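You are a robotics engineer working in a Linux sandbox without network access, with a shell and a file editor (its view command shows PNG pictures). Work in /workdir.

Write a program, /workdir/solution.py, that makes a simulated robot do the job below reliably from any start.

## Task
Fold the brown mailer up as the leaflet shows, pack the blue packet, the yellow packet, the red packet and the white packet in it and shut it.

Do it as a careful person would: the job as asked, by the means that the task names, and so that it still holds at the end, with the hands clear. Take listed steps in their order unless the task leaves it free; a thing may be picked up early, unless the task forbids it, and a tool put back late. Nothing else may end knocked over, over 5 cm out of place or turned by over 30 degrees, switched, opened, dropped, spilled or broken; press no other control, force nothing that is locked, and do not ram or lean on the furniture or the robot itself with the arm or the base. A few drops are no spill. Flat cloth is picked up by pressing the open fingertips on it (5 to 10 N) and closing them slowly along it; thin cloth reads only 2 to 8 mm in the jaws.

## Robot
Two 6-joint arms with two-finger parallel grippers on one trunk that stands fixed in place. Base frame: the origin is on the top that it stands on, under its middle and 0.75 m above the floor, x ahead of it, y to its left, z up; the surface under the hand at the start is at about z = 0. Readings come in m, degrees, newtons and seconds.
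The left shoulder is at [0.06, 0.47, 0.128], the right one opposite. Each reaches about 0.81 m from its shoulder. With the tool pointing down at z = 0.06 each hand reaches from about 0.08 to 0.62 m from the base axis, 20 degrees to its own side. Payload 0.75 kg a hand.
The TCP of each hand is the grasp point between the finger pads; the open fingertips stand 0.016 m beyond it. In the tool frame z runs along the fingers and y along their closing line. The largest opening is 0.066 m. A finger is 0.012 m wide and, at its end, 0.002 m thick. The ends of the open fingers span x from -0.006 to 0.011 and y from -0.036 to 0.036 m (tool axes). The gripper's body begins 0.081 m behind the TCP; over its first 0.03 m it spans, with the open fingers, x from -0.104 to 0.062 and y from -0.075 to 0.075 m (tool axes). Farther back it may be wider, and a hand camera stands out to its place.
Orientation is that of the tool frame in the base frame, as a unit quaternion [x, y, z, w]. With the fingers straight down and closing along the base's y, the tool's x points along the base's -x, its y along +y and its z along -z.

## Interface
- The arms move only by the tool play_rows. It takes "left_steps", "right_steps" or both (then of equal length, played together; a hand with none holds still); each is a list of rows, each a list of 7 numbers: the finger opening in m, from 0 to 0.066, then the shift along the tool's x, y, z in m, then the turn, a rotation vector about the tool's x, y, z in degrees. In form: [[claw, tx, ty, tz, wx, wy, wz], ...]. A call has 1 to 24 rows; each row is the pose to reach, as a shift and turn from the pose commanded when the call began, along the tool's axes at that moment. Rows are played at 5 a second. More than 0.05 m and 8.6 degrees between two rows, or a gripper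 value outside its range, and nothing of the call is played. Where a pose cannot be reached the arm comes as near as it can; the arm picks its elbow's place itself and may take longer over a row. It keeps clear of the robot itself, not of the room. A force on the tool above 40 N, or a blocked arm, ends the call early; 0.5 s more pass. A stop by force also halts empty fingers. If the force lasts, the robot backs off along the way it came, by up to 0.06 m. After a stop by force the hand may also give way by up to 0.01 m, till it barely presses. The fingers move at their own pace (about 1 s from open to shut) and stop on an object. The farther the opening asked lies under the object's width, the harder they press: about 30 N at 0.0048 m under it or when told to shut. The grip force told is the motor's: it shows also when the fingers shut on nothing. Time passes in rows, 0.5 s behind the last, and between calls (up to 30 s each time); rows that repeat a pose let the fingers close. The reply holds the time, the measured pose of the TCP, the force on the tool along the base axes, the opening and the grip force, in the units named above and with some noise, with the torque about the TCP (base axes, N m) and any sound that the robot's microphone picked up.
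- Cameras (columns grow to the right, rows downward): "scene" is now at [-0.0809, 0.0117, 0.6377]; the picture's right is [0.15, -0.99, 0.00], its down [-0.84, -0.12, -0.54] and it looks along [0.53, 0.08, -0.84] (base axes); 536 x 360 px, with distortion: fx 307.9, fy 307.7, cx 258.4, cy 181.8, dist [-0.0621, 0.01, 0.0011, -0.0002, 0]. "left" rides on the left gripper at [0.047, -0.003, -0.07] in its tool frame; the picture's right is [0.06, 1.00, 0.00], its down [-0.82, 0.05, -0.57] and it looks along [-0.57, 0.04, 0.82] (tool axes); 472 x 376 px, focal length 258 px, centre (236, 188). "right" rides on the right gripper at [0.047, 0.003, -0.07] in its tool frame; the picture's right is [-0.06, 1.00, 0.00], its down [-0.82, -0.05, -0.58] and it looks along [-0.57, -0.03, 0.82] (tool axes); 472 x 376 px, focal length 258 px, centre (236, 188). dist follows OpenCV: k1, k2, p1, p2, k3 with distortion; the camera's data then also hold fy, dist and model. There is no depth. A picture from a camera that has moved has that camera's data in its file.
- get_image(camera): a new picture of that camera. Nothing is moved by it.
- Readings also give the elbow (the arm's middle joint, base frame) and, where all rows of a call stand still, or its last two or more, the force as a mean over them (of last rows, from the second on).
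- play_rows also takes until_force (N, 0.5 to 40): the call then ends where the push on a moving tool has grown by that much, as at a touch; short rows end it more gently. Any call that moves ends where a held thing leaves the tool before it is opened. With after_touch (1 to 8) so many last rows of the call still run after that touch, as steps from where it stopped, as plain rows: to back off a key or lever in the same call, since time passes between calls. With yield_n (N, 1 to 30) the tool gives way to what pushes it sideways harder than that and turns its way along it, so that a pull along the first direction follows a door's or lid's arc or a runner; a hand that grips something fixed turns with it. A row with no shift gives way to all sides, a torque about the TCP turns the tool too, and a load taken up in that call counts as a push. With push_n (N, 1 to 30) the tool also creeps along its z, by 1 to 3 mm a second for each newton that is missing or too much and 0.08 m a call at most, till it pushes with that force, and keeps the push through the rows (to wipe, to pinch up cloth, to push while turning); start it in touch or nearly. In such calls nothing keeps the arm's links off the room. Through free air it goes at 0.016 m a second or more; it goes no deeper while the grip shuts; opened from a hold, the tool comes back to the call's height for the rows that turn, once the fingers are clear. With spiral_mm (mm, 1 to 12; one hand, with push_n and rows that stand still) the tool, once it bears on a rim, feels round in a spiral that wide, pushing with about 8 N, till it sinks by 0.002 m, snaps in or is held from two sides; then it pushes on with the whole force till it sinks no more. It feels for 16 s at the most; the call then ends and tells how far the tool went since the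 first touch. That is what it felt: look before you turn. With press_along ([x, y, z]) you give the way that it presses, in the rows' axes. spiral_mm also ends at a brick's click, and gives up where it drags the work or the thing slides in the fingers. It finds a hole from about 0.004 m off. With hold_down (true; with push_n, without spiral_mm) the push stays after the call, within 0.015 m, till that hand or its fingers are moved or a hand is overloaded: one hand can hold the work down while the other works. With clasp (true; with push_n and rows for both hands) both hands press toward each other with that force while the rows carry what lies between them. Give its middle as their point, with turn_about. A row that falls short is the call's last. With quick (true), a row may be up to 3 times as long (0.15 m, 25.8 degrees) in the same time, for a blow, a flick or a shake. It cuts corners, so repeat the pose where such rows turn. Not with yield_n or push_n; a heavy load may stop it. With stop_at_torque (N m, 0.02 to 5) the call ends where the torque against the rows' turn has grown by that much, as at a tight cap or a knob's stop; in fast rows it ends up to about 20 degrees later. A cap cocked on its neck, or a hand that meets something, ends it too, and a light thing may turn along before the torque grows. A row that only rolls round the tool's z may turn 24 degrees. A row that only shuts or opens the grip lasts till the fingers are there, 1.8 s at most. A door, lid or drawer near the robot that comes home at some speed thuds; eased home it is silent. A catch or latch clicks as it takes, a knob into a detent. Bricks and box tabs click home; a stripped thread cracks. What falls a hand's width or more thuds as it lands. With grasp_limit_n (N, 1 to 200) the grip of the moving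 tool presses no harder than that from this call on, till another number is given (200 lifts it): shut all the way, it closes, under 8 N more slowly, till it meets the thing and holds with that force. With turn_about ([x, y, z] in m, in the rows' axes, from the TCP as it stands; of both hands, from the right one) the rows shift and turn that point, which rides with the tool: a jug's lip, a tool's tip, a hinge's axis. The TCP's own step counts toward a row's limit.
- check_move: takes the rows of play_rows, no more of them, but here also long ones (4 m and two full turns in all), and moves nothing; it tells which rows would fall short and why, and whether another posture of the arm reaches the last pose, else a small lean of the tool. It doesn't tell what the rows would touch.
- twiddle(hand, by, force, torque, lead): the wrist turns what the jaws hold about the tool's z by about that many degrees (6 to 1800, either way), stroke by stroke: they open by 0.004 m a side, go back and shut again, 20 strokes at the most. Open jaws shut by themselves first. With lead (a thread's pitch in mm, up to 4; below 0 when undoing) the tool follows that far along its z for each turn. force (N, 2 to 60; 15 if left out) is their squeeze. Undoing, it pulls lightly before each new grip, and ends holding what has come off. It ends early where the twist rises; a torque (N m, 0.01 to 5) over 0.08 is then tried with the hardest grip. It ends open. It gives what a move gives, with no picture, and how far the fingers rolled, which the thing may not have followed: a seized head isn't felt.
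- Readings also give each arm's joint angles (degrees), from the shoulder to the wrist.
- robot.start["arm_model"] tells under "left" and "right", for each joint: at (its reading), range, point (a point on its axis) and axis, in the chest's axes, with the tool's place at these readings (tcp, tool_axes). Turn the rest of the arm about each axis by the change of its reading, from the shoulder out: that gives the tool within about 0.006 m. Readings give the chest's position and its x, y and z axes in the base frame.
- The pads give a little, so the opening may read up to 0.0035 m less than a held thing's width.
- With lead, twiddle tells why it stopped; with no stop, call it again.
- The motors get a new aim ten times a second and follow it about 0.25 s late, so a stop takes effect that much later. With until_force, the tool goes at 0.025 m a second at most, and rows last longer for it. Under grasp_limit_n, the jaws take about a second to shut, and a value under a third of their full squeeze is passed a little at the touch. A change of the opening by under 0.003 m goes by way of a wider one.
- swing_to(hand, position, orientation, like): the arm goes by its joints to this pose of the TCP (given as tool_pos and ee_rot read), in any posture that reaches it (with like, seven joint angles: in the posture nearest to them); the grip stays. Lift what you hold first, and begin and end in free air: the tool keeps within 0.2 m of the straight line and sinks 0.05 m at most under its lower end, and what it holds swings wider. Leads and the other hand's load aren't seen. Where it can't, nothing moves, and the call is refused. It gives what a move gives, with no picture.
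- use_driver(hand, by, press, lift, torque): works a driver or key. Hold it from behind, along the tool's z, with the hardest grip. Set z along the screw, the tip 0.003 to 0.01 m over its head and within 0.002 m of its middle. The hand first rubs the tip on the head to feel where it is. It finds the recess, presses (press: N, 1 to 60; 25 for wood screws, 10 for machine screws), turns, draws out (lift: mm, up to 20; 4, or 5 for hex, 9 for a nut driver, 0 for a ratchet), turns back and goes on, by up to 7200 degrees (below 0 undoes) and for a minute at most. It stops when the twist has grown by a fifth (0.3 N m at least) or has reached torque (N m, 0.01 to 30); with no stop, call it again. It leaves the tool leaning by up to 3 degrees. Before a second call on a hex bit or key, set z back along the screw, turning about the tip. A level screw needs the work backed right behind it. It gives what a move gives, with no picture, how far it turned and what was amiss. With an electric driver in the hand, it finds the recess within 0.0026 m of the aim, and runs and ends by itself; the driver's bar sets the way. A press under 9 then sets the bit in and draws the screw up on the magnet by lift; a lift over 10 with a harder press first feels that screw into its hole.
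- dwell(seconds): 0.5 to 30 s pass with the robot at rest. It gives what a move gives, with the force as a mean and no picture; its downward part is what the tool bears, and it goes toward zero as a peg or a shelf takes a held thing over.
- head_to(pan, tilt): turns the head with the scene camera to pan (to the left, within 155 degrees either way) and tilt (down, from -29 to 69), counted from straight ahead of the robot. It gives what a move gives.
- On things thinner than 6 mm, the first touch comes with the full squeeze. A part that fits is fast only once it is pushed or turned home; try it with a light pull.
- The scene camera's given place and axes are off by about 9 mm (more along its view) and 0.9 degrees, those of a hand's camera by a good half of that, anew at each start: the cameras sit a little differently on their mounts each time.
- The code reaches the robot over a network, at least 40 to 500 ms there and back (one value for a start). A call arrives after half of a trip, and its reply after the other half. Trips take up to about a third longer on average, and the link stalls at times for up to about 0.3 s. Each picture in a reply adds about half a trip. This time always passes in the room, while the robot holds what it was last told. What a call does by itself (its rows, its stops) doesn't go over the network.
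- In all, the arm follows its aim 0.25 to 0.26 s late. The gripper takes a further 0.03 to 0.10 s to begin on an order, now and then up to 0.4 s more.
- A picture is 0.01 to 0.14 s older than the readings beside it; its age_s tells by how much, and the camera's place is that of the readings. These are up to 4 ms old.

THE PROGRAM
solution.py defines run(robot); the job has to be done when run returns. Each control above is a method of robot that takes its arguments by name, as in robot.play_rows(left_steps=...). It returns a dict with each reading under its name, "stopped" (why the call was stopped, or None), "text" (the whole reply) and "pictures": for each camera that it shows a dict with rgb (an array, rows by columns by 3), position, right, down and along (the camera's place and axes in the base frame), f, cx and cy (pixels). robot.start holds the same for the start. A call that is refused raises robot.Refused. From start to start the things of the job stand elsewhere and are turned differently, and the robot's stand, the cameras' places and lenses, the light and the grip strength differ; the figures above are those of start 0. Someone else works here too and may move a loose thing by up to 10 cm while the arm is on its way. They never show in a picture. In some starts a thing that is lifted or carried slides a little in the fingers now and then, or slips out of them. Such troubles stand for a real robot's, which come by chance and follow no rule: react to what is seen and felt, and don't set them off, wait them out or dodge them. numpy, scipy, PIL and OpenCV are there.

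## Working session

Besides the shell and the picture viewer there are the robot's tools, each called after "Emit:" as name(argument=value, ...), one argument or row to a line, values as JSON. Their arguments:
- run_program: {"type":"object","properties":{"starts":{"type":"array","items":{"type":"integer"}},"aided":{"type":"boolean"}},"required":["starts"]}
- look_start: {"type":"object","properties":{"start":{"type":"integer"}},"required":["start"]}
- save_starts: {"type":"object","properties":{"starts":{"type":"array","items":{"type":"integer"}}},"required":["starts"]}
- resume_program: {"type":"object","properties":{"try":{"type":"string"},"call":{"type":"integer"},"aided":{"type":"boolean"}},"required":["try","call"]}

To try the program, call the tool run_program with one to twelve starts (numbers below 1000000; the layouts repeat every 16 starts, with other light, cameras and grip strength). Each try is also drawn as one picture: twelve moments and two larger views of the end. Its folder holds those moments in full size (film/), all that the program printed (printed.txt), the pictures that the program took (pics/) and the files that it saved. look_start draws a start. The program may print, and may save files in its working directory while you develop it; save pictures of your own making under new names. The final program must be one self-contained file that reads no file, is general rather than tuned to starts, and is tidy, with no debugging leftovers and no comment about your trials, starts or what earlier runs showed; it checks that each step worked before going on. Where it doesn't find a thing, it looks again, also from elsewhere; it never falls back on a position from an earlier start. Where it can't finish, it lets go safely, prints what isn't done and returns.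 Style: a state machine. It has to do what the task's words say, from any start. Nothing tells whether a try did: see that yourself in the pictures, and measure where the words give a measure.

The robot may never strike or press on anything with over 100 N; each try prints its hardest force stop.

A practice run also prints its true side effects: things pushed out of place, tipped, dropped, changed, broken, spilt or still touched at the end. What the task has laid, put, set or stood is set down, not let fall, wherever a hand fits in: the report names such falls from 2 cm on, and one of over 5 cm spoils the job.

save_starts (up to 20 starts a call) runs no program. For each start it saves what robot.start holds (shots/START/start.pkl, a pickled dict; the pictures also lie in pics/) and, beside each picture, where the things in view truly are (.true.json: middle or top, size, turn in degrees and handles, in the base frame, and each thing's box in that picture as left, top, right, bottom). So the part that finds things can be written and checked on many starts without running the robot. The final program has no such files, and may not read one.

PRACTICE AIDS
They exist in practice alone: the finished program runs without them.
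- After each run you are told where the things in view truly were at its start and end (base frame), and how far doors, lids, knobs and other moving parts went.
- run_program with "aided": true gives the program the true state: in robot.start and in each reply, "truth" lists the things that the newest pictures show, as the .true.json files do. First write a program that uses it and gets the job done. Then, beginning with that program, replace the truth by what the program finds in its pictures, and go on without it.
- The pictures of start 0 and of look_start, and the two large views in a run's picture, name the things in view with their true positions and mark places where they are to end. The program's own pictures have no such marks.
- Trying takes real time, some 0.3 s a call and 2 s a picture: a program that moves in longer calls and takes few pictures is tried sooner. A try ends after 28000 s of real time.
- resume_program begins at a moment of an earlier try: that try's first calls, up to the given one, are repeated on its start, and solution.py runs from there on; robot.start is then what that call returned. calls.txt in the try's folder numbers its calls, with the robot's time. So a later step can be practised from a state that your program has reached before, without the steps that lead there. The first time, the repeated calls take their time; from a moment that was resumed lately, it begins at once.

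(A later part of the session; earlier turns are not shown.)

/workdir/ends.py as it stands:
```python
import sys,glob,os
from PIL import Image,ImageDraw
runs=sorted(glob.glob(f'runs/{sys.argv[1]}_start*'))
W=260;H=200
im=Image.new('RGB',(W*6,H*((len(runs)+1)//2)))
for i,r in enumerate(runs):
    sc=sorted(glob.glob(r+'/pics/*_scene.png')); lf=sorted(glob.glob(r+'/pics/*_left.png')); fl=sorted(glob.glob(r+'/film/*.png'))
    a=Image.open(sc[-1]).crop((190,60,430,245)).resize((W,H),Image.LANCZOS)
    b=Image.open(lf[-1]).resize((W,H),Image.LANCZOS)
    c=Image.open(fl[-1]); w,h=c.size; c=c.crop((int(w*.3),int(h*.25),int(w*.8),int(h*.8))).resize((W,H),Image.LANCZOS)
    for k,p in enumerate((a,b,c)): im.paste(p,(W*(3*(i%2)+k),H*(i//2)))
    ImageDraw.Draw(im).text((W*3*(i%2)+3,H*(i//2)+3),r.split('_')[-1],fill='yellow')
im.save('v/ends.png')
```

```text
truly, at the end (base frame, m): white neck cover middle [0.275, -0.26, 0.007], turned -78.0 degrees; wide steel spring middle [0.2, -0.235, 0.01], turned -70.0 degrees; black grip pad middle [0.195, -0.305, 0.004], turned -105.0 degrees; large grey hook middle [0.301, -0.376, 0.005], turned -10.0 degrees; brown mailer right wall top middle [0.234, -0.019, 0.064], turned to 93.2 degrees (shut 90.0, open 0.0); white hanger lever middle [0.094, -0.216, 0.004], turned -85.0 degrees; brown mailer left wall top middle [0.242, 0.191, 0.065], turned to 90.3 degrees (shut 90.0, open 0.0); blue hanger jaw middle [0.074, -0.293, 0.012], turned -96.0 degrees; brown mailer right outer wall middle [0.234, -0.023, 0.033], turned to 89.6 degrees (shut 90.0, open 0.0); teal dryer arm middle [0.475, 0.548, 0.008], turned -173.0 degrees; brown mailer right inner wall middle [0.234, -0.015, 0.033], turned to 86.2 degrees (shut 90.0, open 0.0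); brown mailer right lid wing middle [0.234, -0.011, 0.039], turned to 90.1 degrees (shut 90.0, open 0.0); brown mailer left outer wall middle [0.242, 0.194, 0.033], turned to 89.6 degrees (shut 90.0, open 0.0); brown mailer left inner wall middle [0.242, 0.187, 0.033], turned to 89.1 degrees (shut 90.0, open 0.0); brown mailer left lid wing middle [0.241, 0.183, 0.039], turned to 90.4 degrees (shut 90.0, open 0.0); leaflet middle [0.521, -0.064, 0.133], turned -92.0 degrees
truly, parts that move: brown mailer right inner wall turns from 90 (shut) to 0 (open) degrees: 0 at the start, 0 to 109.9 on the way, 86.2 at the end; brown mailer right wall top turns from 90 (shut) to 0 (open) degrees: 0 at the start, 0 to 97.6 on the way, 93.2 at the end; brown mailer right outer wall turns from 90 (shut) to 0 (open) degrees: 0 at the start, 0 to 90.4 on the way, 89.6 at the end; brown mailer right back ear turns from 90 (shut) to 0 (open) degrees: 0 at the start, -33.1 to 166 on the way, 89.6 at the end; brown mailer right front ear turns from 90 (shut) to 0 (open) degrees: -0 at the start, -36.1 to 169.7 on the way, 89.5 at the end; brown mailer right lid wing turns from 90 (shut) to 0 (open) degrees: 0 at the start, 0 to 172 on the way, 90.1 at the end; brown mailer left lid wing turns from 90 (shut) to 0 (open) degrees: 0 at the start, 0 to 172 on the way, 90.4 at the end; brown mailer left back ear turns from 90 (shut) to 0 (open) degrees: 0 at the start, -1.1 to 168.9 on the way, 89.6 at the end
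The mailer is folded, packed and shut.

start 130308: the program ran to its end; ended at 1138 s after 520 calls; force stops 0; side effects: none; picture: runs/115_start130308/film.png
truly, at the start (base frame, m): brown mailer middle [0.233, 0.37, 0.002], turned -91.0 degrees; blue packet middle [0.597, 0.291, 0.008], turned -121.0 degrees; brown mailer inside top [0.237, 0.37, 0.003], turned -91.0 degrees; yellow packet middle [0.302, 0.02, 0.008], turned -47.0 degrees; red packet middle [0.363, 0.103, 0.008], turned 11.0 degrees; white packet middle [0.157, 0.046, 0.008], turned -5.0 degrees; brown mailer right inner wall middle [0.228, 0.161, 0.002], turned to 0.0 degrees (shut 90.0, open 0.0); leaflet middle [0.541, -0.046, 0.133], turned -91.0 degrees; brown mailer right wall top middle [0.229, 0.196, 0.002], turned to 0.0 degrees (shut 90.0, open 0.0); wide steel spring middle [0.2, -0.185, 0.01], turned -70.0 degrees; white neck cover middle [0.275, -0.21, 0.007], turned -78.0 degrees; brown mailer right back ear middle [0.327, 0.233, 0.002], turned to 0.0 degrees (shut 90.0, open 0.0); brown mailer right outer wall middle [0.23, 0.23, 0.002], turned to 0.0 degrees (shut 90.0, open 0.0); white hanger lever middle [0.094, -0.166, 0.004], turned -85.0 degrees; brown mailer right lid wing middle [0.426, 0.245, 0.002], turned to 0.0 degrees (shut 90.0, open 0.0); brown mailer back wall middle [0.332, 0.368, 0.002], turned to -0.0 degrees (shut 90.0, open 0.0)
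truly, at the end (base frame, m): white neck cover middle [0.275, -0.21, 0.007], turned -78.0 degrees; wide steel spring middle [0.2, -0.185, 0.01], turned -70.0 degrees; large grey hook middle [0.301, -0.326, 0.005], turned -10.0 degrees; black grip pad middle [0.195, -0.255, 0.004], turned -105.0 degrees; brown mailer right wall top middle [0.234, -0.021, 0.064], turned to 93.8 degrees (shut 90.0, open 0.0); blue hanger jaw middle [0.074, -0.243, 0.012], turned -96.0 degrees; brown mailer left wall top middle [0.243, 0.189, 0.064], turned to 91.0 degrees (shut 90.0, open 0.0); white hanger lever middle [0.094, -0.166, 0.004], turned -85.0 degrees; brown mailer right outer wall middle [0.234, -0.024, 0.033], turned to 89.6 degrees (shut 90.0, open 0.0); brown mailer right inner wall middle [0.234, -0.017, 0.033], turned to 85.6 degrees (shut 90.0, open 0.0); brown mailer right lid wing middle [0.234, -0.013, 0.039], turned to 90.3 degrees (shut 90.0, open 0.0); brown mailer left outer wall middle [0.243, 0.193, 0.033], turned to 89.6 degrees (shut 90.0, open 0.0); brown mailer left inner wall middle [0.243, 0.185, 0.033], turned to 88.3 degrees (shut 90.0, open 0.0); brown mailer left lid wing middle [0.242, 0.181, 0.039], turned to 89.5 degrees (shut 90.0, open 0.0); teal dryer arm middle [0.475, 0.598, 0.008], turned -173.0 degrees; grey end stop middle [0.02, -0.34, 0.007], turned -100.0 degrees
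truly, parts that move: brown mailer right inner wall turns from 90 (shut) to 0 (open) degrees: 0 at the start, 0 to 109.9 on the way, 85.6 at the end; brown mailer right wall top turns from 90 (shut) to 0 (open) degrees: 0 at the start, 0 to 97.4 on the way, 93.8 at the end; brown mailer right back ear turns from 90 (shut) to 0 (open) degrees: 0 at the start, -33.2 to 168.2 on the way, 89.6 at the end; brown mailer right outer wall turns from 90 (shut) to 0 (open) degrees: 0 at the start, 0 to 90.4 on the way, 89.6 at the end; brown mailer right lid wing turns from 90 (shut) to 0 (open) degrees: 0 at the start, 0 to 172 on the way, 90.3 at the end; brown mailer back wall turns from 90 (shut) to 0 (open) degrees: -0 at the start, -0.5 to 140.6 on the way, 91.2 at the end; brown mailer left back ear turns from 90 (shut) to 0 (open) degrees: 0 at the start, -1.1 to 168.2 on the way, 89.6 at the end; brown mailer left outer wall turns from 90 (shut) to 0 (open) degrees: 0 at the start, 0 to 90.4 on the way, 89.6 at the end
The mailer is folded, packed and shut.

start 130358: the program ran to its end; ended at 1349 s after 639 calls; force stops 0; side effects: none; picture: runs/115_start130358/film.png
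truly, at the start (base frame, m): brown mailer middle [0.096, 0.266, 0.002], turned -92.0 degrees; blue packet middle [0.499, 0.289, 0.008], turned 32.0 degrees; brown mailer inside top [0.1, 0.266, 0.003], turned -92.0 degrees; yellow packet middle [0.257, 0.033, 0.008], turned -13.0 degrees; red packet middle [0.455, 0.384, 0.008], turned -107.0 degrees; white packet middle [0.227, -0.085, 0.008], turned -3.0 degrees; leaflet middle [0.494, -0.56, 0.133], turned -90.0 degrees; large grey hook middle [0.301, -0.376, 0.005], turned -10.0 degrees; brown mailer left lid wing middle [0.297, 0.379, 0.002], turned to 0.0 degrees (shut 90.0, open 0.0); white neck cover middle [0.275, -0.26, 0.007], turned -78.0 degrees; teal dryer arm middle [0.475, 0.548, 0.008], turned -173.0 degrees; brown mailer left back ear middle [0.198, 0.397, 0.002], turned to 0.0 degrees (shut 90.0, open 0.0); black grip pad middle [0.195, -0.305, 0.004], turned -105.0 degrees; white hanger frame middle [0.157, -0.56, 0.01], turned -90.0 degrees; wide steel spring middle [0.2, -0.235, 0.01], turned -70.0 degrees; brown mailer left outer wall middle [0.102, 0.406, 0.002], turned to 0.0 degrees (shut 90.0, open 0.0)
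truly, at the end (base frame, m): white neck cover middle [0.275, -0.26, 0.007], turned -78.0 degrees; wide steel spring middle [0.2, -0.235, 0.01], turned -70.0 degrees; black grip pad middle [0.195, -0.305, 0.004], turned -105.0 degrees; large grey hook middle [0.301, -0.376, 0.005], turned -10.0 degrees; white hanger lever middle [0.094, -0.216, 0.004], turned -85.0 degrees; brown mailer right wall top middle [0.221, -0.023, 0.064], turned to 92.2 degrees (shut 90.0, open 0.0); blue hanger jaw middle [0.074, -0.293, 0.012], turned -96.0 degrees; brown mailer left wall top middle [0.234, 0.187, 0.065], turned to 90.1 degrees (shut 90.0, open 0.0); brown mailer right outer wall middle [0.221, -0.026, 0.033], turned to 89.6 degrees (shut 90.0, open 0.0); brown mailer right inner wall middle [0.222, -0.019, 0.033], turned to 87.2 degrees (shut 90.0, open 0.0); teal dryer arm middle [0.475, 0.548, 0.008], turned -173.0 degrees; brown mailer right lid wing middle [0.221, -0.014, 0.039], turned to 92.2 degrees (shut 90.0, open 0.0); brown mailer left outer wall middle [0.235, 0.191, 0.033], turned to 89.6 degrees (shut 90.0, open 0.0); brown mailer left inner wall middle [0.234, 0.183, 0.033], turned to 89.2 degrees (shut 90.0, open 0.0); brown mailer left lid wing middle [0.233, 0.179, 0.039], turned to 90.2 degrees (shut 90.0, open 0.0); leaflet middle [0.5, -0.044, 0.133], turned -88.0 degrees
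truly, parts that move: brown mailer left lid wing turns from 90 (shut) to 0 (open) degrees: 0 at the start, 0 to 172 on the way, 90.2 at the end; brown mailer left back ear turns from 90 (shut) to 0 (open) degrees: 0 at the start, -1.2 to 171.2 on the way, 89.6 at the end; brown mailer left outer wall turns from 90 (shut) to 0 (open) degrees: 0 at the start, -0.1 to 90.4 on the way, 89.6 at the end; brown mailer lid turns from 90 (shut) to 0 (open) degrees: -0 at the start, -1.9 to 90.8 on the way, 90.8 at the end; brown mailer back wall turns from 90 (shut) to 0 (open) degrees: -0 at the start, -1.2 to 140.2 on the way, 91.2 at the end; brown mailer tuck flap turns from 90 (shut) to 0 (open) degrees: -0 at the start, -1.6 to 117.9 on the way, 88.7 at the end; brown mailer right lid wing turns from 90 (shut) to 0 (open) degrees: 0 at the start, -2.8 to 172 on the way, 92.2 at the end; brown mailer right back ear turns from 90 (shut) to 0 (open) degrees: 0 at the start, -32 to 165.1 on the way, 89.6 at the end
clear work area: the white packet was not gripped
raise back wall: the blank slipped out of the fingers
raise back wall: the blank slipped out of the fingers
The mailer is folded, packed and shut.

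start 130407: the program ran to its end; ended at 1190 s after 542 calls; force stops 0; side effects: none; picture: runs/115_start130407/film.png
truly, at the start (base frame, m): brown mailer middle [0.171, 0.279, 0.002], turned -70.0 degrees; blue packet middle [0.4, 0.167, 0.008], turned -12.0 degrees; brown mailer inside top [0.175, 0.28, 0.003], turned -70.0 degrees; yellow packet middle [0.346, -0.116, 0.008], turned 27.0 degrees; red packet middle [0.531, 0.369, 0.008], turned -47.0 degrees; white packet middle [0.111, -0.073, 0.008], turned 41.0 degrees; leaflet middle [0.494, -0.56, 0.133], turned -90.0 degrees; large grey hook middle [0.301, -0.376, 0.005], turned -10.0 degrees; brown mailer left lid wing middle [0.316, 0.458, 0.002], turned to 0.0 degrees (shut 90.0, open 0.0); brown mailer left back ear middle [0.217, 0.438, 0.002], turned to 0.0 degrees (shut 90.0, open 0.0); brown mailer lid middle [0.355, 0.344, 0.002], turned to -0.0 degrees (shut 90.0, open 0.0); brown mailer tuck flap middle [0.442, 0.375, 0.002], turned to -0.0 degrees (shut 90.0, open 0.0); brown mailer back wall middle [0.264, 0.312, 0.002], turned to -0.0 degrees (shut 90.0, open 0.0); teal dryer arm middle [0.475, 0.548, 0.008], turned -173.0 degrees; white neck cover middle [0.275, -0.26, 0.007], turned -78.0 degrees; brown mailer left outer wall middle [0.124, 0.411, 0.002], turned to 0.0 degrees (shut 90.0, open 0.0)
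truly, at the end (base frame, m): white neck cover middle [0.275, -0.26, 0.007], turned -78.0 degrees; wide steel spring middle [0.2, -0.235, 0.01], turned -70.0 degrees; black grip pad middle [0.195, -0.305, 0.004], turned -105.0 degrees; large grey hook middle [0.301, -0.376, 0.005], turned -10.0 degrees; brown mailer right wall top middle [0.238, -0.017, 0.064], turned to 94.1 degrees (shut 90.0, open 0.0); white hanger lever middle [0.094, -0.216, 0.004], turned -85.0 degrees; brown mailer left wall top middle [0.251, 0.193, 0.065], turned to 90.0 degrees (shut 90.0, open 0.0); blue hanger jaw middle [0.074, -0.293, 0.012], turned -96.0 degrees; teal dryer arm middle [0.475, 0.548, 0.008], turned -173.0 degrees; brown mailer right outer wall middle [0.238, -0.02, 0.033], turned to 89.6 degrees (shut 90.0, open 0.0); brown mailer right inner wall middle [0.239, -0.013, 0.033], turned to 85.3 degrees (shut 90.0, open 0.0); brown mailer left outer wall middle [0.252, 0.196, 0.033], turned to 89.6 degrees (shut 90.0, open 0.0); brown mailer left inner wall middle [0.251, 0.189, 0.034], turned to 89.4 degrees (shut 90.0, open 0.0); brown mailer left lid wing middle [0.25, 0.185, 0.039], turned to 90.1 degrees (shut 90.0, open 0.0); leaflet middle [0.543, -0.112, 0.133], turned -88.0 degrees; grey end stop middle [0.02, -0.39, 0.007], turned -100.0 degrees
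truly, parts that move: brown mailer left lid wing turns from 90 (shut) to 0 (open) degrees: 0 at the start, 0 to 172 on the way, 90.1 at the end; brown mailer left back ear turns from 90 (shut) to 0 (open) degrees: 0 at the start, -1.2 to 169 on the way, 89.6 at the end; brown mailer lid turns from 90 (shut) to 0 (open) degrees: -0 at the start, -2.6 to 90.8 on the way, 90.8 at the end; brown mailer tuck flap turns from 90 (shut) to 0 (open) degrees: -0 at the start, -2.1 to 117.9 on the way, 88.7 at the end; brown mailer back wall turns from 90 (shut) to 0 (open) degrees: -0 at the start, -0.5 to 140.4 on the way, 91.2 at the end; brown mailer left outer wall turns from 90 (shut) to 0 (open) degrees: 0 at the start, 0 to 90.4 on the way, 89.6 at the end; brown mailer right lid wing turns from 90 (shut) to 0 (open) degrees: 0 at the start, 0 to 172 on the way, 90.1 at the end; brown mailer right back ear turns from 90 (shut) to 0 (open) degrees: 0 at the start, -32.1 to 165.4 on the way, 89.6 at the end
The mailer is folded, packed and shut.

start 130456: the program ran to its end; ended at 1182 s after 556 calls; force stops 0; side effects: none; picture: runs/115_start130456/film.png
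truly, at the start (base frame, m): brown mailer middle [0.185, 0.199, 0.002], turned 97.0 degrees; blue packet middle [0.505, 0.399, 0.008], turned -85.0 degrees; brown mailer inside top [0.181, 0.198, 0.003], turned 97.0 degrees; yellow packet middle [0.167, -0.12, 0.008], turned 136.0 degrees; red packet middle [0.362, 0.032, 0.008], turned 59.0 degrees; white packet middle [0.31, -0.111, 0.008], turned 47.0 degrees; brown mailer left inner wall middle [0.211, -0.009, 0.002], turned to 0.0 degrees (shut 90.0, open 0.0); brown mailer left front ear middle [0.298, 0.077, 0.002], turned to -0.0 degrees (shut 90.0, open 0.0); brown mailer left wall top middle [0.207, 0.025, 0.002], turned to 0.0 degrees (shut 90.0, open 0.0); brown mailer left outer wall middle [0.203, 0.06, 0.002], turned to 0.0 degrees (shut 90.0, open 0.0); leaflet middle [0.518, -0.096, 0.133], turned -88.0 degrees; brown mailer left back ear middle [0.106, 0.053, 0.002], turned to 0.0 degrees (shut 90.0, open 0.0); brown mailer front wall middle [0.282, 0.211, 0.002], turned to 0.0 degrees (shut 90.0, open 0.0); brown mailer right front ear middle [0.264, 0.345, 0.002], turned to -0.0 degrees (shut 90.0, open 0.0); wide steel spring middle [0.2, -0.235, 0.01], turned -70.0 degrees; white neck cover middle [0.275, -0.26, 0.007], turned -78.0 degrees
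truly, at the end (base frame, m): white neck cover middle [0.275, -0.26, 0.007], turned -78.0 degrees; wide steel spring middle [0.2, -0.235, 0.01], turned -70.0 degrees; black grip pad middle [0.195, -0.305, 0.004], turned -105.0 degrees; large grey hook middle [0.301, -0.376, 0.005], turned -10.0 degrees; brown mailer right wall top middle [0.231, -0.025, 0.064], turned to 93.2 degrees (shut 90.0, open 0.0); white hanger lever middle [0.094, -0.216, 0.004], turned -85.0 degrees; blue hanger jaw middle [0.074, -0.293, 0.012], turned -96.0 degrees; brown mailer left wall top middle [0.239, 0.185, 0.064], turned to 91.3 degrees (shut 90.0, open 0.0); brown mailer right outer wall middle [0.231, -0.028, 0.033], turned to 89.6 degrees (shut 90.0, open 0.0); brown mailer right inner wall middle [0.231, -0.021, 0.033], turned to 86.1 degrees (shut 90.0, open 0.0); brown mailer right lid wing middle [0.23, -0.017, 0.039], turned to 90.0 degrees (shut 90.0, open 0.0); teal dryer arm middle [0.475, 0.548, 0.008], turned -173.0 degrees; brown mailer left outer wall middle [0.239, 0.189, 0.033], turned to 89.6 degrees (shut 90.0, open 0.0); brown mailer left inner wall middle [0.238, 0.182, 0.033], turned to 88.0 degrees (shut 90.0, open 0.0); brown mailer left lid wing middle [0.238, 0.177, 0.039], turned to 89.8 degrees (shut 90.0, open 0.0); leaflet middle [0.518, -0.096, 0.133], turned -88.0 degrees
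truly, parts that move: brown mailer left inner wall turns from 90 (shut) to 0 (open) degrees: 0 at the start, 0 to 109.1 on the way, 88 at the end; brown mailer left front ear turns from 90 (shut) to 0 (open) degrees: -0 at the start, -17.1 to 171.5 on the way, 89.5 at the end; brown mailer left wall top turns from 90 (shut) to 0 (open) degrees: 0 at the start, -0.1 to 97.3 on the way, 91.3 at the end; brown mailer left outer wall turns from 90 (shut) to 0 (open) degrees: 0 at the start, 0 to 90.4 on the way, 89.6 at the end; brown mailer left back ear turns from 90 (shut) to 0 (open) degrees: 0 at the start, -1.2 to 170.9 on the way, 89.6 at the end; brown mailer front wall turns from 90 (shut) to 0 (open) degrees: 0 at the start, 0 to 143.2 on the way, 85.2 at the end; brown mailer right front ear turns from 90 (shut) to 0 (open) degrees: -0 at the start, -36.6 to 171 on the way, 89.5 at the end; brown mailer right inner wall turns from 90 (shut) to 0 (open) degrees: 0 at the start, 0 to 110.3 on the way, 86.1 at the end
The mailer is folded, packed and shut.

start 130505: the program ran to its end; ended at 1306 s after 549 calls; force stops 0; side effects: none; picture: runs/115_start130505/film.png
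truly, at the start (base frame, m): brown mailer middle [0.066, 0.284, 0.002], turned -93.0 degrees; blue packet middle [0.497, 0.398, 0.008], turned 20.0 degrees; brown mailer inside top [0.07, 0.284, 0.003], turned -93.0 degrees; yellow packet middle [0.121, -0.051, 0.008], turned 117.0 degrees; red packet middle [0.456, 0.298, 0.008], turned -72.0 degrees; white packet middle [0.365, 0.043, 0.008], turned -46.0 degrees; leaflet middle [0.494, -0.56, 0.133], turned -90.0 degrees; large grey hook middle [0.301, -0.376, 0.005], turned -10.0 degrees; white neck cover middle [0.275, -0.26, 0.007], turned -78.0 degrees; brown mailer left lid wing middle [0.269, 0.393, 0.002], turned to 0.0 degrees (shut 90.0, open 0.0); black grip pad middle [0.195, -0.305, 0.004], turned -105.0 degrees; white hanger frame middle [0.157, -0.56, 0.01], turned -90.0 degrees; brown mailer left back ear middle [0.17, 0.413, 0.002], turned to 0.0 degrees (shut 90.0, open 0.0); teal dryer arm middle [0.475, 0.548, 0.008], turned -173.0 degrees; wide steel spring middle [0.2, -0.235, 0.01], turned -70.0 degrees; brown mailer tuck flap middle [0.352, 0.267, 0.002], turned to -0.0 degrees (shut 90.0, open 0.0)
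truly, at the end (base frame, m): white neck cover middle [0.275, -0.26, 0.007], turned -78.0 degrees; wide steel spring middle [0.2, -0.235, 0.01], turned -70.0 degrees; black grip pad middle [0.195, -0.305, 0.004], turned -105.0 degrees; large grey hook middle [0.301, -0.376, 0.005], turned -10.0 degrees; brown mailer right wall top middle [0.238, -0.027, 0.064], turned to 94.0 degrees (shut 90.0, open 0.0); white hanger lever middle [0.094, -0.216, 0.004], turned -85.0 degrees; blue hanger jaw middle [0.074, -0.293, 0.012], turned -96.0 degrees; brown mailer right outer wall middle [0.237, -0.03, 0.033], turned to 89.6 degrees (shut 90.0, open 0.0); brown mailer left wall top middle [0.246, 0.183, 0.064], turned to 92.6 degrees (shut 90.0, open 0.0); brown mailer right inner wall middle [0.238, -0.023, 0.033], turned to 85.3 degrees (shut 90.0, open 0.0); brown mailer right lid wing middle [0.237, -0.018, 0.039], turned to 91.3 degrees (shut 90.0, open 0.0); teal dryer arm middle [0.475, 0.548, 0.008], turned -173.0 degrees; brown mailer right front ear middle [0.198, -0.026, 0.034], turned to 89.6 degrees (shut 90.0, open 0.0); brown mailer left outer wall middle [0.246, 0.186, 0.033], turned to 89.6 degrees (shut 90.0, open 0.0); brown mailer left inner wall middle [0.246, 0.179, 0.033], turned to 86.7 degrees (shut 90.0, open 0.0); brown mailer left lid wing middle [0.245, 0.175, 0.039], turned to 90.7 degrees (shut 90.0, open 0.0)
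truly, parts that move: brown mailer left lid wing turns from 90 (shut) to 0 (open) degrees: 0 at the start, 0 to 172 on the way, 90.7 at the end; brown mailer left back ear turns from 90 (shut) to 0 (open) degrees: 0 at the start, -1.1 to 171.8 on the way, 89.6 at the end; brown mailer tuck flap turns from 90 (shut) to 0 (open) degrees: -0 at the start, -1.8 to 119.5 on the way, 88.7 at the end; brown mailer lid turns from 90 (shut) to 0 (open) degrees: -0 at the start, -2.2 to 90.8 on the way, 90.8 at the end; brown mailer back wall turns from 90 (shut) to 0 (open) degrees: -0 at the start, -0 to 140.8 on the way, 91.2 at the end; brown mailer right lid wing turns from 90 (shut) to 0 (open) degrees: 0 at the start, 0 to 172 on the way, 91.3 at the end; brown mailer right back ear turns from 90 (shut) to 0 (open) degrees: 0 at the start, -33.2 to 164.4 on the way, 89.6 at the end; brown mailer right outer wall turns from 90 (shut) to 0 (open) degrees: 0 at the start, 0 to 90.4 on the way, 89.6 at the end
raise back wall: the blank slipped out of the fingers
The mailer is folded, packed and shut.

start 130555: the program ran to its end; ended at 1158 s after 525 calls; force stops 0; side effects: none; picture: runs/115_start130555/film.png
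truly, at the start (base frame, m): brown mailer middle [0.165, 0.229, 0.002], turned -85.0 degrees; blue packet middle [0.563, 0.28, 0.008], turned 70.0 degrees; brown mailer inside top [0.169, 0.229, 0.003], turned -85.0 degrees; yellow packet middle [0.333, -0.043, 0.008], turned -66.0 degrees; red packet middle [0.482, 0.286, 0.011], turned -107.0 degrees; white packet middle [0.323, 0.052, 0.008], turned 69.0 degrees; brown mailer right back ear middle [0.272, 0.102, 0.002], turned to 0.0 degrees (shut 90.0, open 0.0); brown mailer right inner wall middle [0.182, 0.02, 0.002], turned to 0.0 degrees (shut 90.0, open 0.0); brown mailer right wall top middle [0.179, 0.054, 0.002], turned to 0.0 degrees (shut 90.0, open 0.0); brown mailer right outer wall middle [0.176, 0.089, 0.002], turned to 0.0 degrees (shut 90.0, open 0.0); brown mailer right lid wing middle [0.37, 0.124, 0.002], turned to 0.0 degrees (shut 90.0, open 0.0); brown mailer left lid wing middle [0.351, 0.364, 0.002], turned to 0.0 degrees (shut 90.0, open 0.0); brown mailer left back ear middle [0.251, 0.371, 0.002], turned to 0.0 degrees (shut 90.0, open 0.0); leaflet middle [0.527, -0.111, 0.133], turned -92.0 degrees; brown mailer right front ear middle [0.079, 0.086, 0.002], turned to -0.0 degrees (shut 90.0, open 0.0); brown mailer back wall middle [0.263, 0.236, 0.002], turned to -0.0 degrees (shut 90.0, open 0.0)
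truly, at the end (base frame, m): white neck cover middle [0.275, -0.26, 0.007], turned -78.0 degrees; wide steel spring middle [0.2, -0.235, 0.01], turned -70.0 degrees; black grip pad middle [0.195, -0.305, 0.004], turned -105.0 degrees; large grey hook middle [0.301, -0.376, 0.005], turned -10.0 degrees; white hanger lever middle [0.094, -0.216, 0.004], turned -85.0 degrees; brown mailer right wall top middle [0.225, -0.026, 0.064], turned to 91.3 degrees (shut 90.0, open 0.0); blue hanger jaw middle [0.074, -0.293, 0.012], turned -96.0 degrees; brown mailer right outer wall middle [0.225, -0.029, 0.033], turned to 89.6 degrees (shut 90.0, open 0.0); brown mailer left wall top middle [0.233, 0.184, 0.065], turned to 90.4 degrees (shut 90.0, open 0.0); brown mailer right inner wall middle [0.226, -0.022, 0.033], turned to 88.1 degrees (shut 90.0, open 0.0); teal dryer arm middle [0.475, 0.548, 0.008], turned -173.0 degrees; brown mailer left outer wall middle [0.233, 0.188, 0.033], turned to 89.6 degrees (shut 90.0, open 0.0); brown mailer left inner wall middle [0.233, 0.18, 0.033], turned to 88.9 degrees (shut 90.0, open 0.0); brown mailer left lid wing middle [0.232, 0.176, 0.039], turned to 89.3 degrees (shut 90.0, open 0.0); leaflet middle [0.527, -0.111, 0.133], turned -92.0 degrees; grey end stop middle [0.02, -0.39, 0.007], turned -100.0 degrees
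truly, parts that move: brown mailer right back ear turns from 90 (shut) to 0 (open) degrees: 0 at the start, -33.2 to 166.1 on the way, 89.6 at the end; brown mailer right inner wall turns from 90 (shut) to 0 (open) degrees: 0 at the start, 0 to 110.2 on the way, 88.1 at the end; brown mailer right wall top turns from 90 (shut) to 0 (open) degrees: 0 at the start, 0 to 98.1 on the way, 91.3 at the end; brown mailer right outer wall turns from 90 (shut) to 0 (open) degrees: 0 at the start, 0 to 90.4 on the way, 89.6 at the end; brown mailer right lid wing turns from 90 (shut) to 0 (open) degrees: 0 at the start, 0 to 172 on the way, 92.8 at the end; brown mailer left lid wing turns from 90 (shut) to 0 (open) degrees: 0 at the start, -0.5 to 172 on the way, 89.3 at the end; brown mailer left back ear turns from 90 (shut) to 0 (open) degrees: 0 at the start, -1.1 to 169.2 on the way, 89.6 at the end; brown mailer right front ear turns from 90 (shut) to 0 (open) degrees: -0 at the start, -36.5 to 170.3 on the way, 89.5 at the end
The mailer is folded, packed and shut.
```

```bash
cd /workdir && python3 ends.py 115 && ls runs | grep ^115
```

```text
115_start130026
115_start130069
115_start130112
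115_start130161
115_start130210
115_start130259
115_start130308
115_start130358
115_start130407
115_start130456
115_start130505
115_start130555
```

View /workdir/v/ends.png

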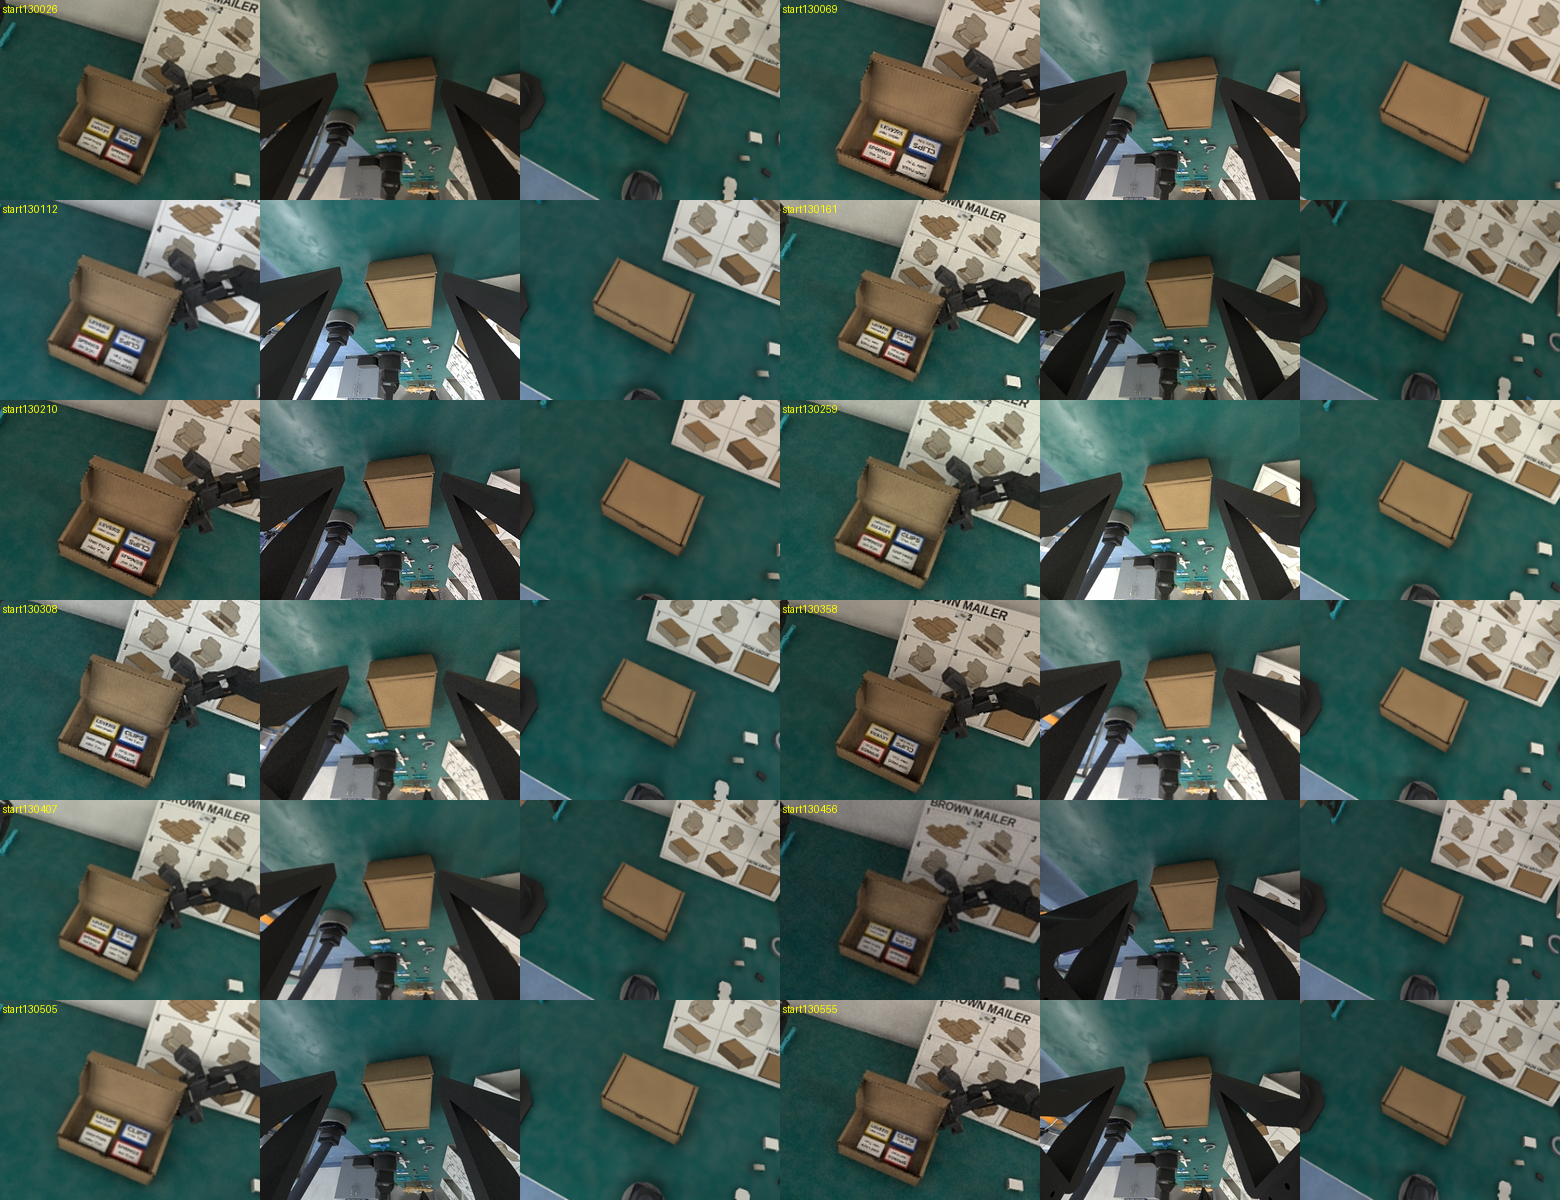

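```bash
cd /workdir && cat src/m_job.py
```

```text
# ---------------------------------------------------------------- the job

SPREAD_PLACE = flat(125, 195, -70)   # where the flat blank fits between the arms and the leaflet
FRONT_PLACE = flat(250, 120, -81)    # where the right wrist can follow the front wall
WORK_AREA = (GROUND[..., 0] < 480) & (GROUND[..., 1] < 440) | (GROUND[..., 1] < 200)
PARKING = {'left': (440, 470, 0), 'right': (260, -50, 0)}
INSIDE = np.array([90, 60])
TRIES = 6


def footprint(places, margin):
    """The part of the table that the flat blank covers at any of these places, with a margin."""
    right = np.vstack(RIGHT_OUTLINE)
    outline = np.pad(np.vstack([right, right[::-1] * [-1, 1]]), ((0, 0), (0, 1)))
    covered = np.zeros(GROUND.shape[:2], np.uint8)
    for place in places:
        cv2.fillPoly(covered, [np.int32([cell_of(point)[::-1] for point in at(place, outline)])], 1)
    return grown(covered > 0, margin)


def near(place, goal, distance, angle):
    change = inv(goal) @ place
    return np.linalg.norm(change[:3, 3]) < distance and abs(heading(change[:3, 0])) < angle


class Job:
    """The state machine. Each state does what is left of its step, checks it and returns the next state.
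    A state that runs into trouble is entered again once the hands have let go."""

    def __init__(self, robot):
        self.robot, self.rig = robot, Rig(robot)
        self.survey = self.room = self.mailer = self.site = None
        self.packed = {}

    def run(self):
        state, failures = self.find_things, Counter()
        while state:
            try:
                state = state()
            except (Trouble, self.robot.Refused, ValueError) as trouble:  # ValueError: a fit had nothing to go by
                step = state.__name__.replace('_', ' ')
                print(f'{step}: {trouble}')
                failures[step] += 1
                self.let_go()
                if failures[step] >= TRIES:
                    print(f'Not done: "{step}" and the steps after it. Packed: {", ".join(self.packed) or "nothing"}.')
                    return
        print('The mailer is folded, packed and shut.')

    def let_go(self):
        """Puts back a packet that is held, frees both hands and takes them away."""
        rig = self.rig
        for side in (1, -1) * 2:
            arm = hand_at(rig, side)
            with suppress(Trouble, self.robot.Refused):
                if arm.load is not None and arm.width > 34:
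                    rig.move(arm, above(arm.goal, 90))
                    retire(rig, self.mailer.box, side)
                    put(rig, arm, arm.load[0])
                arm.load = None
                if not near(arm.goal, REST[arm.hand], 20, 20):
                    withdraw(rig, arm, 80, min(arm.width + 20, OPEN) if arm.width > 1.2 else None)
                    retire(rig, flat(*self.mailer.box[:2, 3], -90) if self.mailer else SPREAD_PLACE, side)
        with suppress(Trouble, self.robot.Refused):
            rig.tell()

    def scene(self, pan=25):
        self.robot.head_to(pan=pan, tilt=60)
        return self.rig.look('scene')

    def locate_blank(self):
        for view in (view for pan in (25, 50, 0) for view in self.scene(pan).tinted()):
            place = find_blank(view)
            if place is not None:
                self.survey.new_place(place)
                if self.survey.add(view):
                    self.survey.solve()
                    self.robot.head_to(pan=25, tilt=60)
                    self.mailer = Mailer(self.rig, self.survey.place)
                    return self.mailer.box
        raise Trouble('the flat mailer is not to be seen')

    def locate_packets(self, colours):
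        packets = {}
        for pan in (25, 55, -20):
            packets = {**find_packets(self.scene(pan)), **packets}
            if set(colours) <= set(packets):
                break
        self.robot.head_to(pan=25, tilt=60)
        for hand, x, y in (('left', 520, 330), ('left', 330, 520), ('left', 230, 250), ('right', 280, -90), ('right', 120, -90)):
            if not set(colours) <= set(packets):
                arm = self.rig.arms[hand]
                travel(self.rig, arm, raised(lookout(arm, flat(x, y, 0)), 110), OPEN)
                packets = {**find_packets(self.rig.look(hand)), **find_packets(self.rig.look('scene')), **packets}
                travel(self.rig, arm, REST[hand])
        for colour in colours:
            require(colour in packets, f'the {colour} packet is not to be seen')
        return {colour: packets[colour] for colour in colours}

    def hand_for(self, place):
        left, right = (easiest(arm, self.room, place, ALL_HOLDS)[0] for arm in self.rig.arms.values())
        return self.rig.left if left <= max(right, 90) else self.rig.right

    def park(self, colour, place, taken):
        """Moves a packet to free mat outside the taken area, if possible where the left hand can easily take it up."""
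        rig, room, arm = self.rig, self.room, self.hand_for(place)
        view = rig.look('scene')
        own = np.linalg.norm(GROUND - place[:3, 3], axis=2) < 55
        spots = GROUND[~grown(~bare_mat(view) & ~own, 52) & ~taken]
        spots = spots[np.argsort(np.linalg.norm(spots - PARKING[arm.hand], axis=1))]
        pick(rig, arm, room, colour, place, ALL_HOLDS)
        _, hold = arm.load
        next_holds = [level._replace(tilt=tilt) for level in LEVEL_HOLDS for tilt in ((0,) if arm is rig.left else (14, 28, 41))]
        for limit, spot, turn in itertools.product((45, np.inf), spots[:1500:15], (0, 35, -35, 70, -70)):
            goal = flat(*spot[:2], heading(spot - SHOULDER['left']) + turn)
            goal = min(goal, goal @ rot(Z, 180), key=lambda goal: effort(arm, room, goal, hold))
            if effort(arm, room, goal, hold) < 120 and all(
                    easiest(rig.left, room, frame(x * X) @ goal, next_holds)[0] <= limit for x in (12, -12)):
                return put(rig, arm, goal)
        raise Trouble(f'there is no free place for the {colour} packet')

    def clear(self, area, taken):
        """Parks all packets that lie in the area, first those that the left hand can take."""
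        for _ in range(3 * len(COLOURS)):
            packets = [entry for entry in self.locate_packets(COLOURS).items() if area[cell_of(entry[1][:3, 3])]]
            if not packets:
                return
            self.park(*max(packets, key=lambda entry: (self.hand_for(entry[1]) is self.rig.left, entry[1][1, 3])), taken)
        raise Trouble('the packets are still in the way')

    def bring(self, grip, goal):
        """Carries the mailer to the goal with this grip on it, and keeps hold of it."""
        mailer = self.mailer
        grip.settle(mailer.look())
        for _ in range(3):
            if not near(mailer.box, goal, 9, 3.5):
                mailer.box = blend(mailer.box, goal, 0.6)
                grip.carry(goal)
                grip.settle(mailer.look())
                require(grip.arm.width > 0.9, 'the mailer slipped out of the fingers')
        require(near(mailer.box, goal, 18, 7), 'the mailer did not follow the hand')
        return grip

    def take_by_flap(self, goal):
        return self.bring(hold_flap(self.rig, self.mailer.box, self.mailer.hinge), goal)

    def take_by_side(self, side):
        return self.bring(hold_side(self.rig, self.mailer.box, side), self.site)

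    def is_curled(self, side):
        return self.mailer.angles['top', side] + self.mailer.angles['inner', side] > 50

    def is_lifted(self, side):
        return self.mailer.angles['outer', side] >= (20 if self.is_curled(side) else 30)

    def roll_side(self, side, ears=None):
        """Rolls a lifted side over its ears until its tabs click into the floor."""
        rig, mailer = self.rig, self.mailer
        roll = SECOND_ROLL if self.is_curled(side) else FIRST_ROLL
        mailer.angles.update({('top', side): 45, ('inner', side): 55})
        stand_side(rig, mailer.box, side, roll)
        if ears:
            ears.ease_front()
        pinch_side(rig, mailer.box, side, roll)
        seat_side(rig, mailer.box, side)
        require('click' in rig.heard, 'the tabs did not click into the floor')
        rig.heard = ''
        mailer.lock(side)
        retire(rig, mailer.box, side)

    def fold_wing(self, side):
        rig, mailer, wing = self.rig, self.mailer, ('wing', side)
        mailer.recheck(wing)
        if mailer.angles[wing] < 78:
            wall = self.take_by_side(-side)
            fold_wing(rig, mailer.box, side, mailer.hinge)
            retire(rig, mailer.box, side)
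            wall.release()
            mailer.look({wing: 90})
        require(mailer.angles[wing] >= 78, 'a wing of the lid does not stay folded')

    def note_packed(self, guesses=()):
        """Notes which packets lie in the mailer, and where."""
        box = self.mailer.look()
        for colour, place in find_packets(self.rig.look('scene'), [box @ guess for guess in guesses], PACKET[2]).items():
            if np.all(np.abs(at(inv(box), place[:3, 3])[:2]) < INSIDE):
                self.packed[colour] = inv(box) @ place

    def lid_is_shut(self):
        rig, mailer = self.rig, self.mailer
        mailer.inspect_lid(view_side(rig, mailer.box, -1, 200))
        travel(rig, rig.left, REST['left'])
        return mailer.angles['lid'] > 85

    # The states, in their order.

    def find_things(self):
        rig = self.rig
        rig.tell({arm: REST[hand] for hand, arm in rig.arms.items()})
        self.survey = Survey(rig)
        self.locate_blank()
        survey_arms(rig, self.survey)
        self.room = Room(self.scene(10))
        self.site = flat(np.clip(at(self.room.leaflet, LEAFLET * (-.3, -.5, 0))[0] - 182, 224, 235), 82, -90)
        return self.spread_blank

    def spread_blank(self):
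        for _ in range(4):
            place = self.locate_blank()
            if near(place, SPREAD_PLACE, 20, 6):
                return self.clear_work_area
            sweep = [blend(place, SPREAD_PLACE, t) for t in np.linspace(0, 1, 30)]
            self.clear(footprint(sweep, 50), footprint(sweep, 62) | grown(WORK_AREA, 12) & (GROUND[..., 1] > 20))
            place = self.mailer.look()
            facing = near(place, SPREAD_PLACE, np.inf, 120)
            slots = SlotGrip(self.rig, place, 1 if facing else -1)
            slots.slide(blend(place, SPREAD_PLACE, 1 if facing else 0.5))
            slots.release()
            travel(self.rig, self.rig.left, REST['left'], level=90)
        raise Trouble('the blank does not follow the hand')

    def clear_work_area(self):
        place = self.locate_blank()
        survey_arms(self.rig, self.survey)
        self.clear(WORK_AREA, footprint([place], 62) | grown(WORK_AREA, 12) & (GROUND[..., 1] > 20))
        return self.raise_back_wall

    def raise_back_wall(self):
        rig, mailer = self.rig, self.mailer
        mailer.recheck('back')
        start = mailer.angles['back']
        if start > 66:
            return self.raise_front_wall
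        slots = SlotGrip(rig, mailer.box, 1)
        slots.slide(SPREAD_PLACE)
        box = mailer.look()
        slots.settle(box)
        if start < 25:
            get_under_ear(rig, slots, 1, 18)
        else:
            reach_ear(rig, box, 1, start)
        require(rig.left.width > 39.5, 'the blank slipped out of the fingers')
        slots.bear(3)
        grasp_ear(rig, box, 1, start)
        roll_wall(rig, box, 1, start, 62)
        roll_wall(rig, box, 1, 62, 45, load=0)
        slots.release()
        press(rig, rig.left, box @ tool(-1, (-35, -50, CARD), 110, 25, -70))
        roll_wall(rig, box, 1, 45, 125, down=8)
        rig.move(rig.left, WAIT, box @ tool(-1, (-10, -125, 60), 110, 15, -70), box @ tool(-1, (130, -220, 150), 110, 0, -90))
        roll_wall(rig, box, 1, 125, 146, down=8)
        let_ear_go(rig, box, 1)
        retire(rig, box, -1)
        mailer.look({'back': 73})
        require(mailer.angles['back'] > 62, 'the back wall does not stay up')
        return self.raise_front_wall

    def raise_front_wall(self):
        rig, mailer = self.rig, self.mailer
        mailer.recheck('front')
        start = mailer.angles['front']
        flap = self.take_by_flap(FRONT_PLACE)
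        if start < 25:
            get_under_ear(rig, flap, -1, 32)
        else:
            reach_ear(rig, flap.box, -1, start)
        flap.bear(4)
        grasp_ear(rig, flap.box, -1, start)
        flap.release()
        hold_floor(rig, mailer.look(), -1, 20, 22)
        box = mailer.look()
        rig.move(rig.right, Step(None, 14), WAIT)
        grasp_ear(rig, box, -1, start, reach=12)
        roll_wall(rig, box, -1, start, 60)
        roll_wall(rig, box, -1, 60, 146)
        let_ear_go(rig, box, -1)
        leave_floor(rig, box, -1)
        mailer.look({'front': 75})
        require(mailer.angles['front'] > 58, 'the front wall does not stay up')
        return self.fold_ears

    def fold_ears(self):
        rig, mailer = self.rig, self.mailer
        if not near(mailer.look(), self.site, 18, 7):
            self.take_by_flap(self.site).release()
        for side in (1, -1):
            ears = {(wall + ' ear', side): (wall, end) for wall, end in (('front', -1), ('back', 1))
                    if mailer.angles[wall + ' ear', side] < 68}
            if ears:
                hold_floor(rig, mailer.look(), -side)
                box = mailer.look()
                for wall, end in ears.values():
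                    fold_ear(rig, box, side, end, np.clip(mailer.angles[wall], 62, 74))
                mailer.inspect(view_side(rig, box, side, 110), {'back': 62, **dict.fromkeys(ears, 88)})
                retire(rig, box, side)
                leave_floor(rig, box, -side)
                require(all(mailer.angles[ear] >= 68 for ear in ears), 'an ear does not stay folded')
        return self.roll_right_wall

    def roll_right_wall(self):
        rig, mailer, outer = self.rig, self.mailer, ('outer', 1)
        if outer in mailer.fixed:
            return self.roll_left_wall
        mailer.recheck(outer, ('top', 1), ('inner', 1))
        if not self.is_lifted(1):
            flap = self.take_by_flap(self.site)
            get_under_side(rig, flap, 1)
            flap.bear(3)
            flap.release()
            hold_floor(rig, mailer.look({outer: 8}), -1)
            raise_side(rig, mailer.look(), 1)
            leave_floor(rig, mailer.box, -1)
            mailer.look({outer: 45})
            require(self.is_lifted(1), 'the right wall was not lifted')
        if not near(mailer.box, self.site, 35, 8):
            self.take_by_flap(self.site).release()
            mailer.look()
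        if self.is_curled(1):
            square_ears(rig, mailer.box)
        ears = EarPress(rig, mailer)
        self.roll_side(1, ears)
        ears.release()
        return self.roll_left_wall

    def roll_left_wall(self):
        rig, mailer, outer = self.rig, self.mailer, ('outer', -1)
        if outer in mailer.fixed:
            return self.pack
        mailer.recheck(outer, ('top', -1), ('inner', -1))
        wall = self.take_by_side(1)
        if not self.is_lifted(-1):
            square_ears(rig, mailer.box)
            get_under_side(rig, wall, -1)
            wall.bear(6)
            raise_side(rig, mailer.look({outer: 8}), -1)
            mailer.look({outer: 45})
            require(self.is_lifted(-1), 'the left wall was not lifted')
        self.roll_side(-1)
        wall.release()
        return self.pack

    def pack(self):
        rig, moved = self.rig, Counter()
        self.note_packed()
        while len(self.packed) < len(COLOURS):
            colour = min((colour for colour in COLOURS if colour not in self.packed), key=lambda colour: moved[colour] > 1)
            place = self.locate_packets([colour])[colour]
            hold = LEVEL_HOLDS[int(place[:3, 0] @ (place[:3, 3] - SHOULDER['left']) < 0)]
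            if effort(rig.left, self.room, place, hold) > 60:
                moved[colour] += 1
                require(moved[colour] < 5, f'the {colour} packet cannot be brought within easy reach')
                self.park(colour, place, grown(WORK_AREA, 12))
                continue
            pick(rig, rig.left, self.room, colour, place, LEVEL_HOLDS)
            u, back, height = free_seat(list(self.packed.values()))
            stow(rig, self.mailer.box, u, back, height)
            self.note_packed([flat(u, 34 if back else -20, 0)])
            require(colour in self.packed, f'the {colour} packet is not in the mailer')
        return self.fold_left_wing

    def fold_left_wing(self):
        self.fold_wing(-1)
        return self.fold_tuck_flap

    def fold_tuck_flap(self):
        rig, mailer = self.rig, self.mailer
        mailer.recheck('flap')
        if mailer.angles['flap'] < 34:
            wall = self.take_by_side(1)
            crease_flap(rig, mailer.box, mailer.hinge, mailer.angles['flap'])
            retire(rig, mailer.box, -1)
            wall.release()
            mailer.look({'flap': 57})
            if mailer.angles['lid'] < 10:
                seat_side(rig, mailer.box, 1, slant=25)
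                retire(rig, mailer.box, 1)
        require(mailer.angles['flap'] >= 34, 'the tuck flap does not stay folded')
        return self.fold_right_wing

    def fold_right_wing(self):
        self.fold_wing(1)
        return self.shut_lid

    def shut_lid(self):
        rig, mailer = self.rig, self.mailer
        if mailer.angles['lid'] > 10 and self.lid_is_shut():
            return None
        tucked = mailer.angles['lid'] > 66
        back_up(rig, mailer.look(), mailer.angles['back'])
        box = mailer.look()
        wall, lid, flap = (mailer.angles[name] for name in ('back', 'lid', 'flap'))
        mailer.angles.update(lid=90, flap=88)
        if tucked:
            travel(rig, rig.left, box @ tool(-1, (0, -50, 160), 180, 20, 180), 44)
        else:
            tuck_flap(rig, box, wall, lid, flap)
        press_lid(rig, box)
        rig.move(rig.right, frame(box[:3, :3] @ (100, 12, 50)) @ rig.right.goal)
        retire(rig, box, 1)
        require(self.lid_is_shut(), 'the lid does not stay shut')
        return None


def run(robot):
    Job(robot).run()
```

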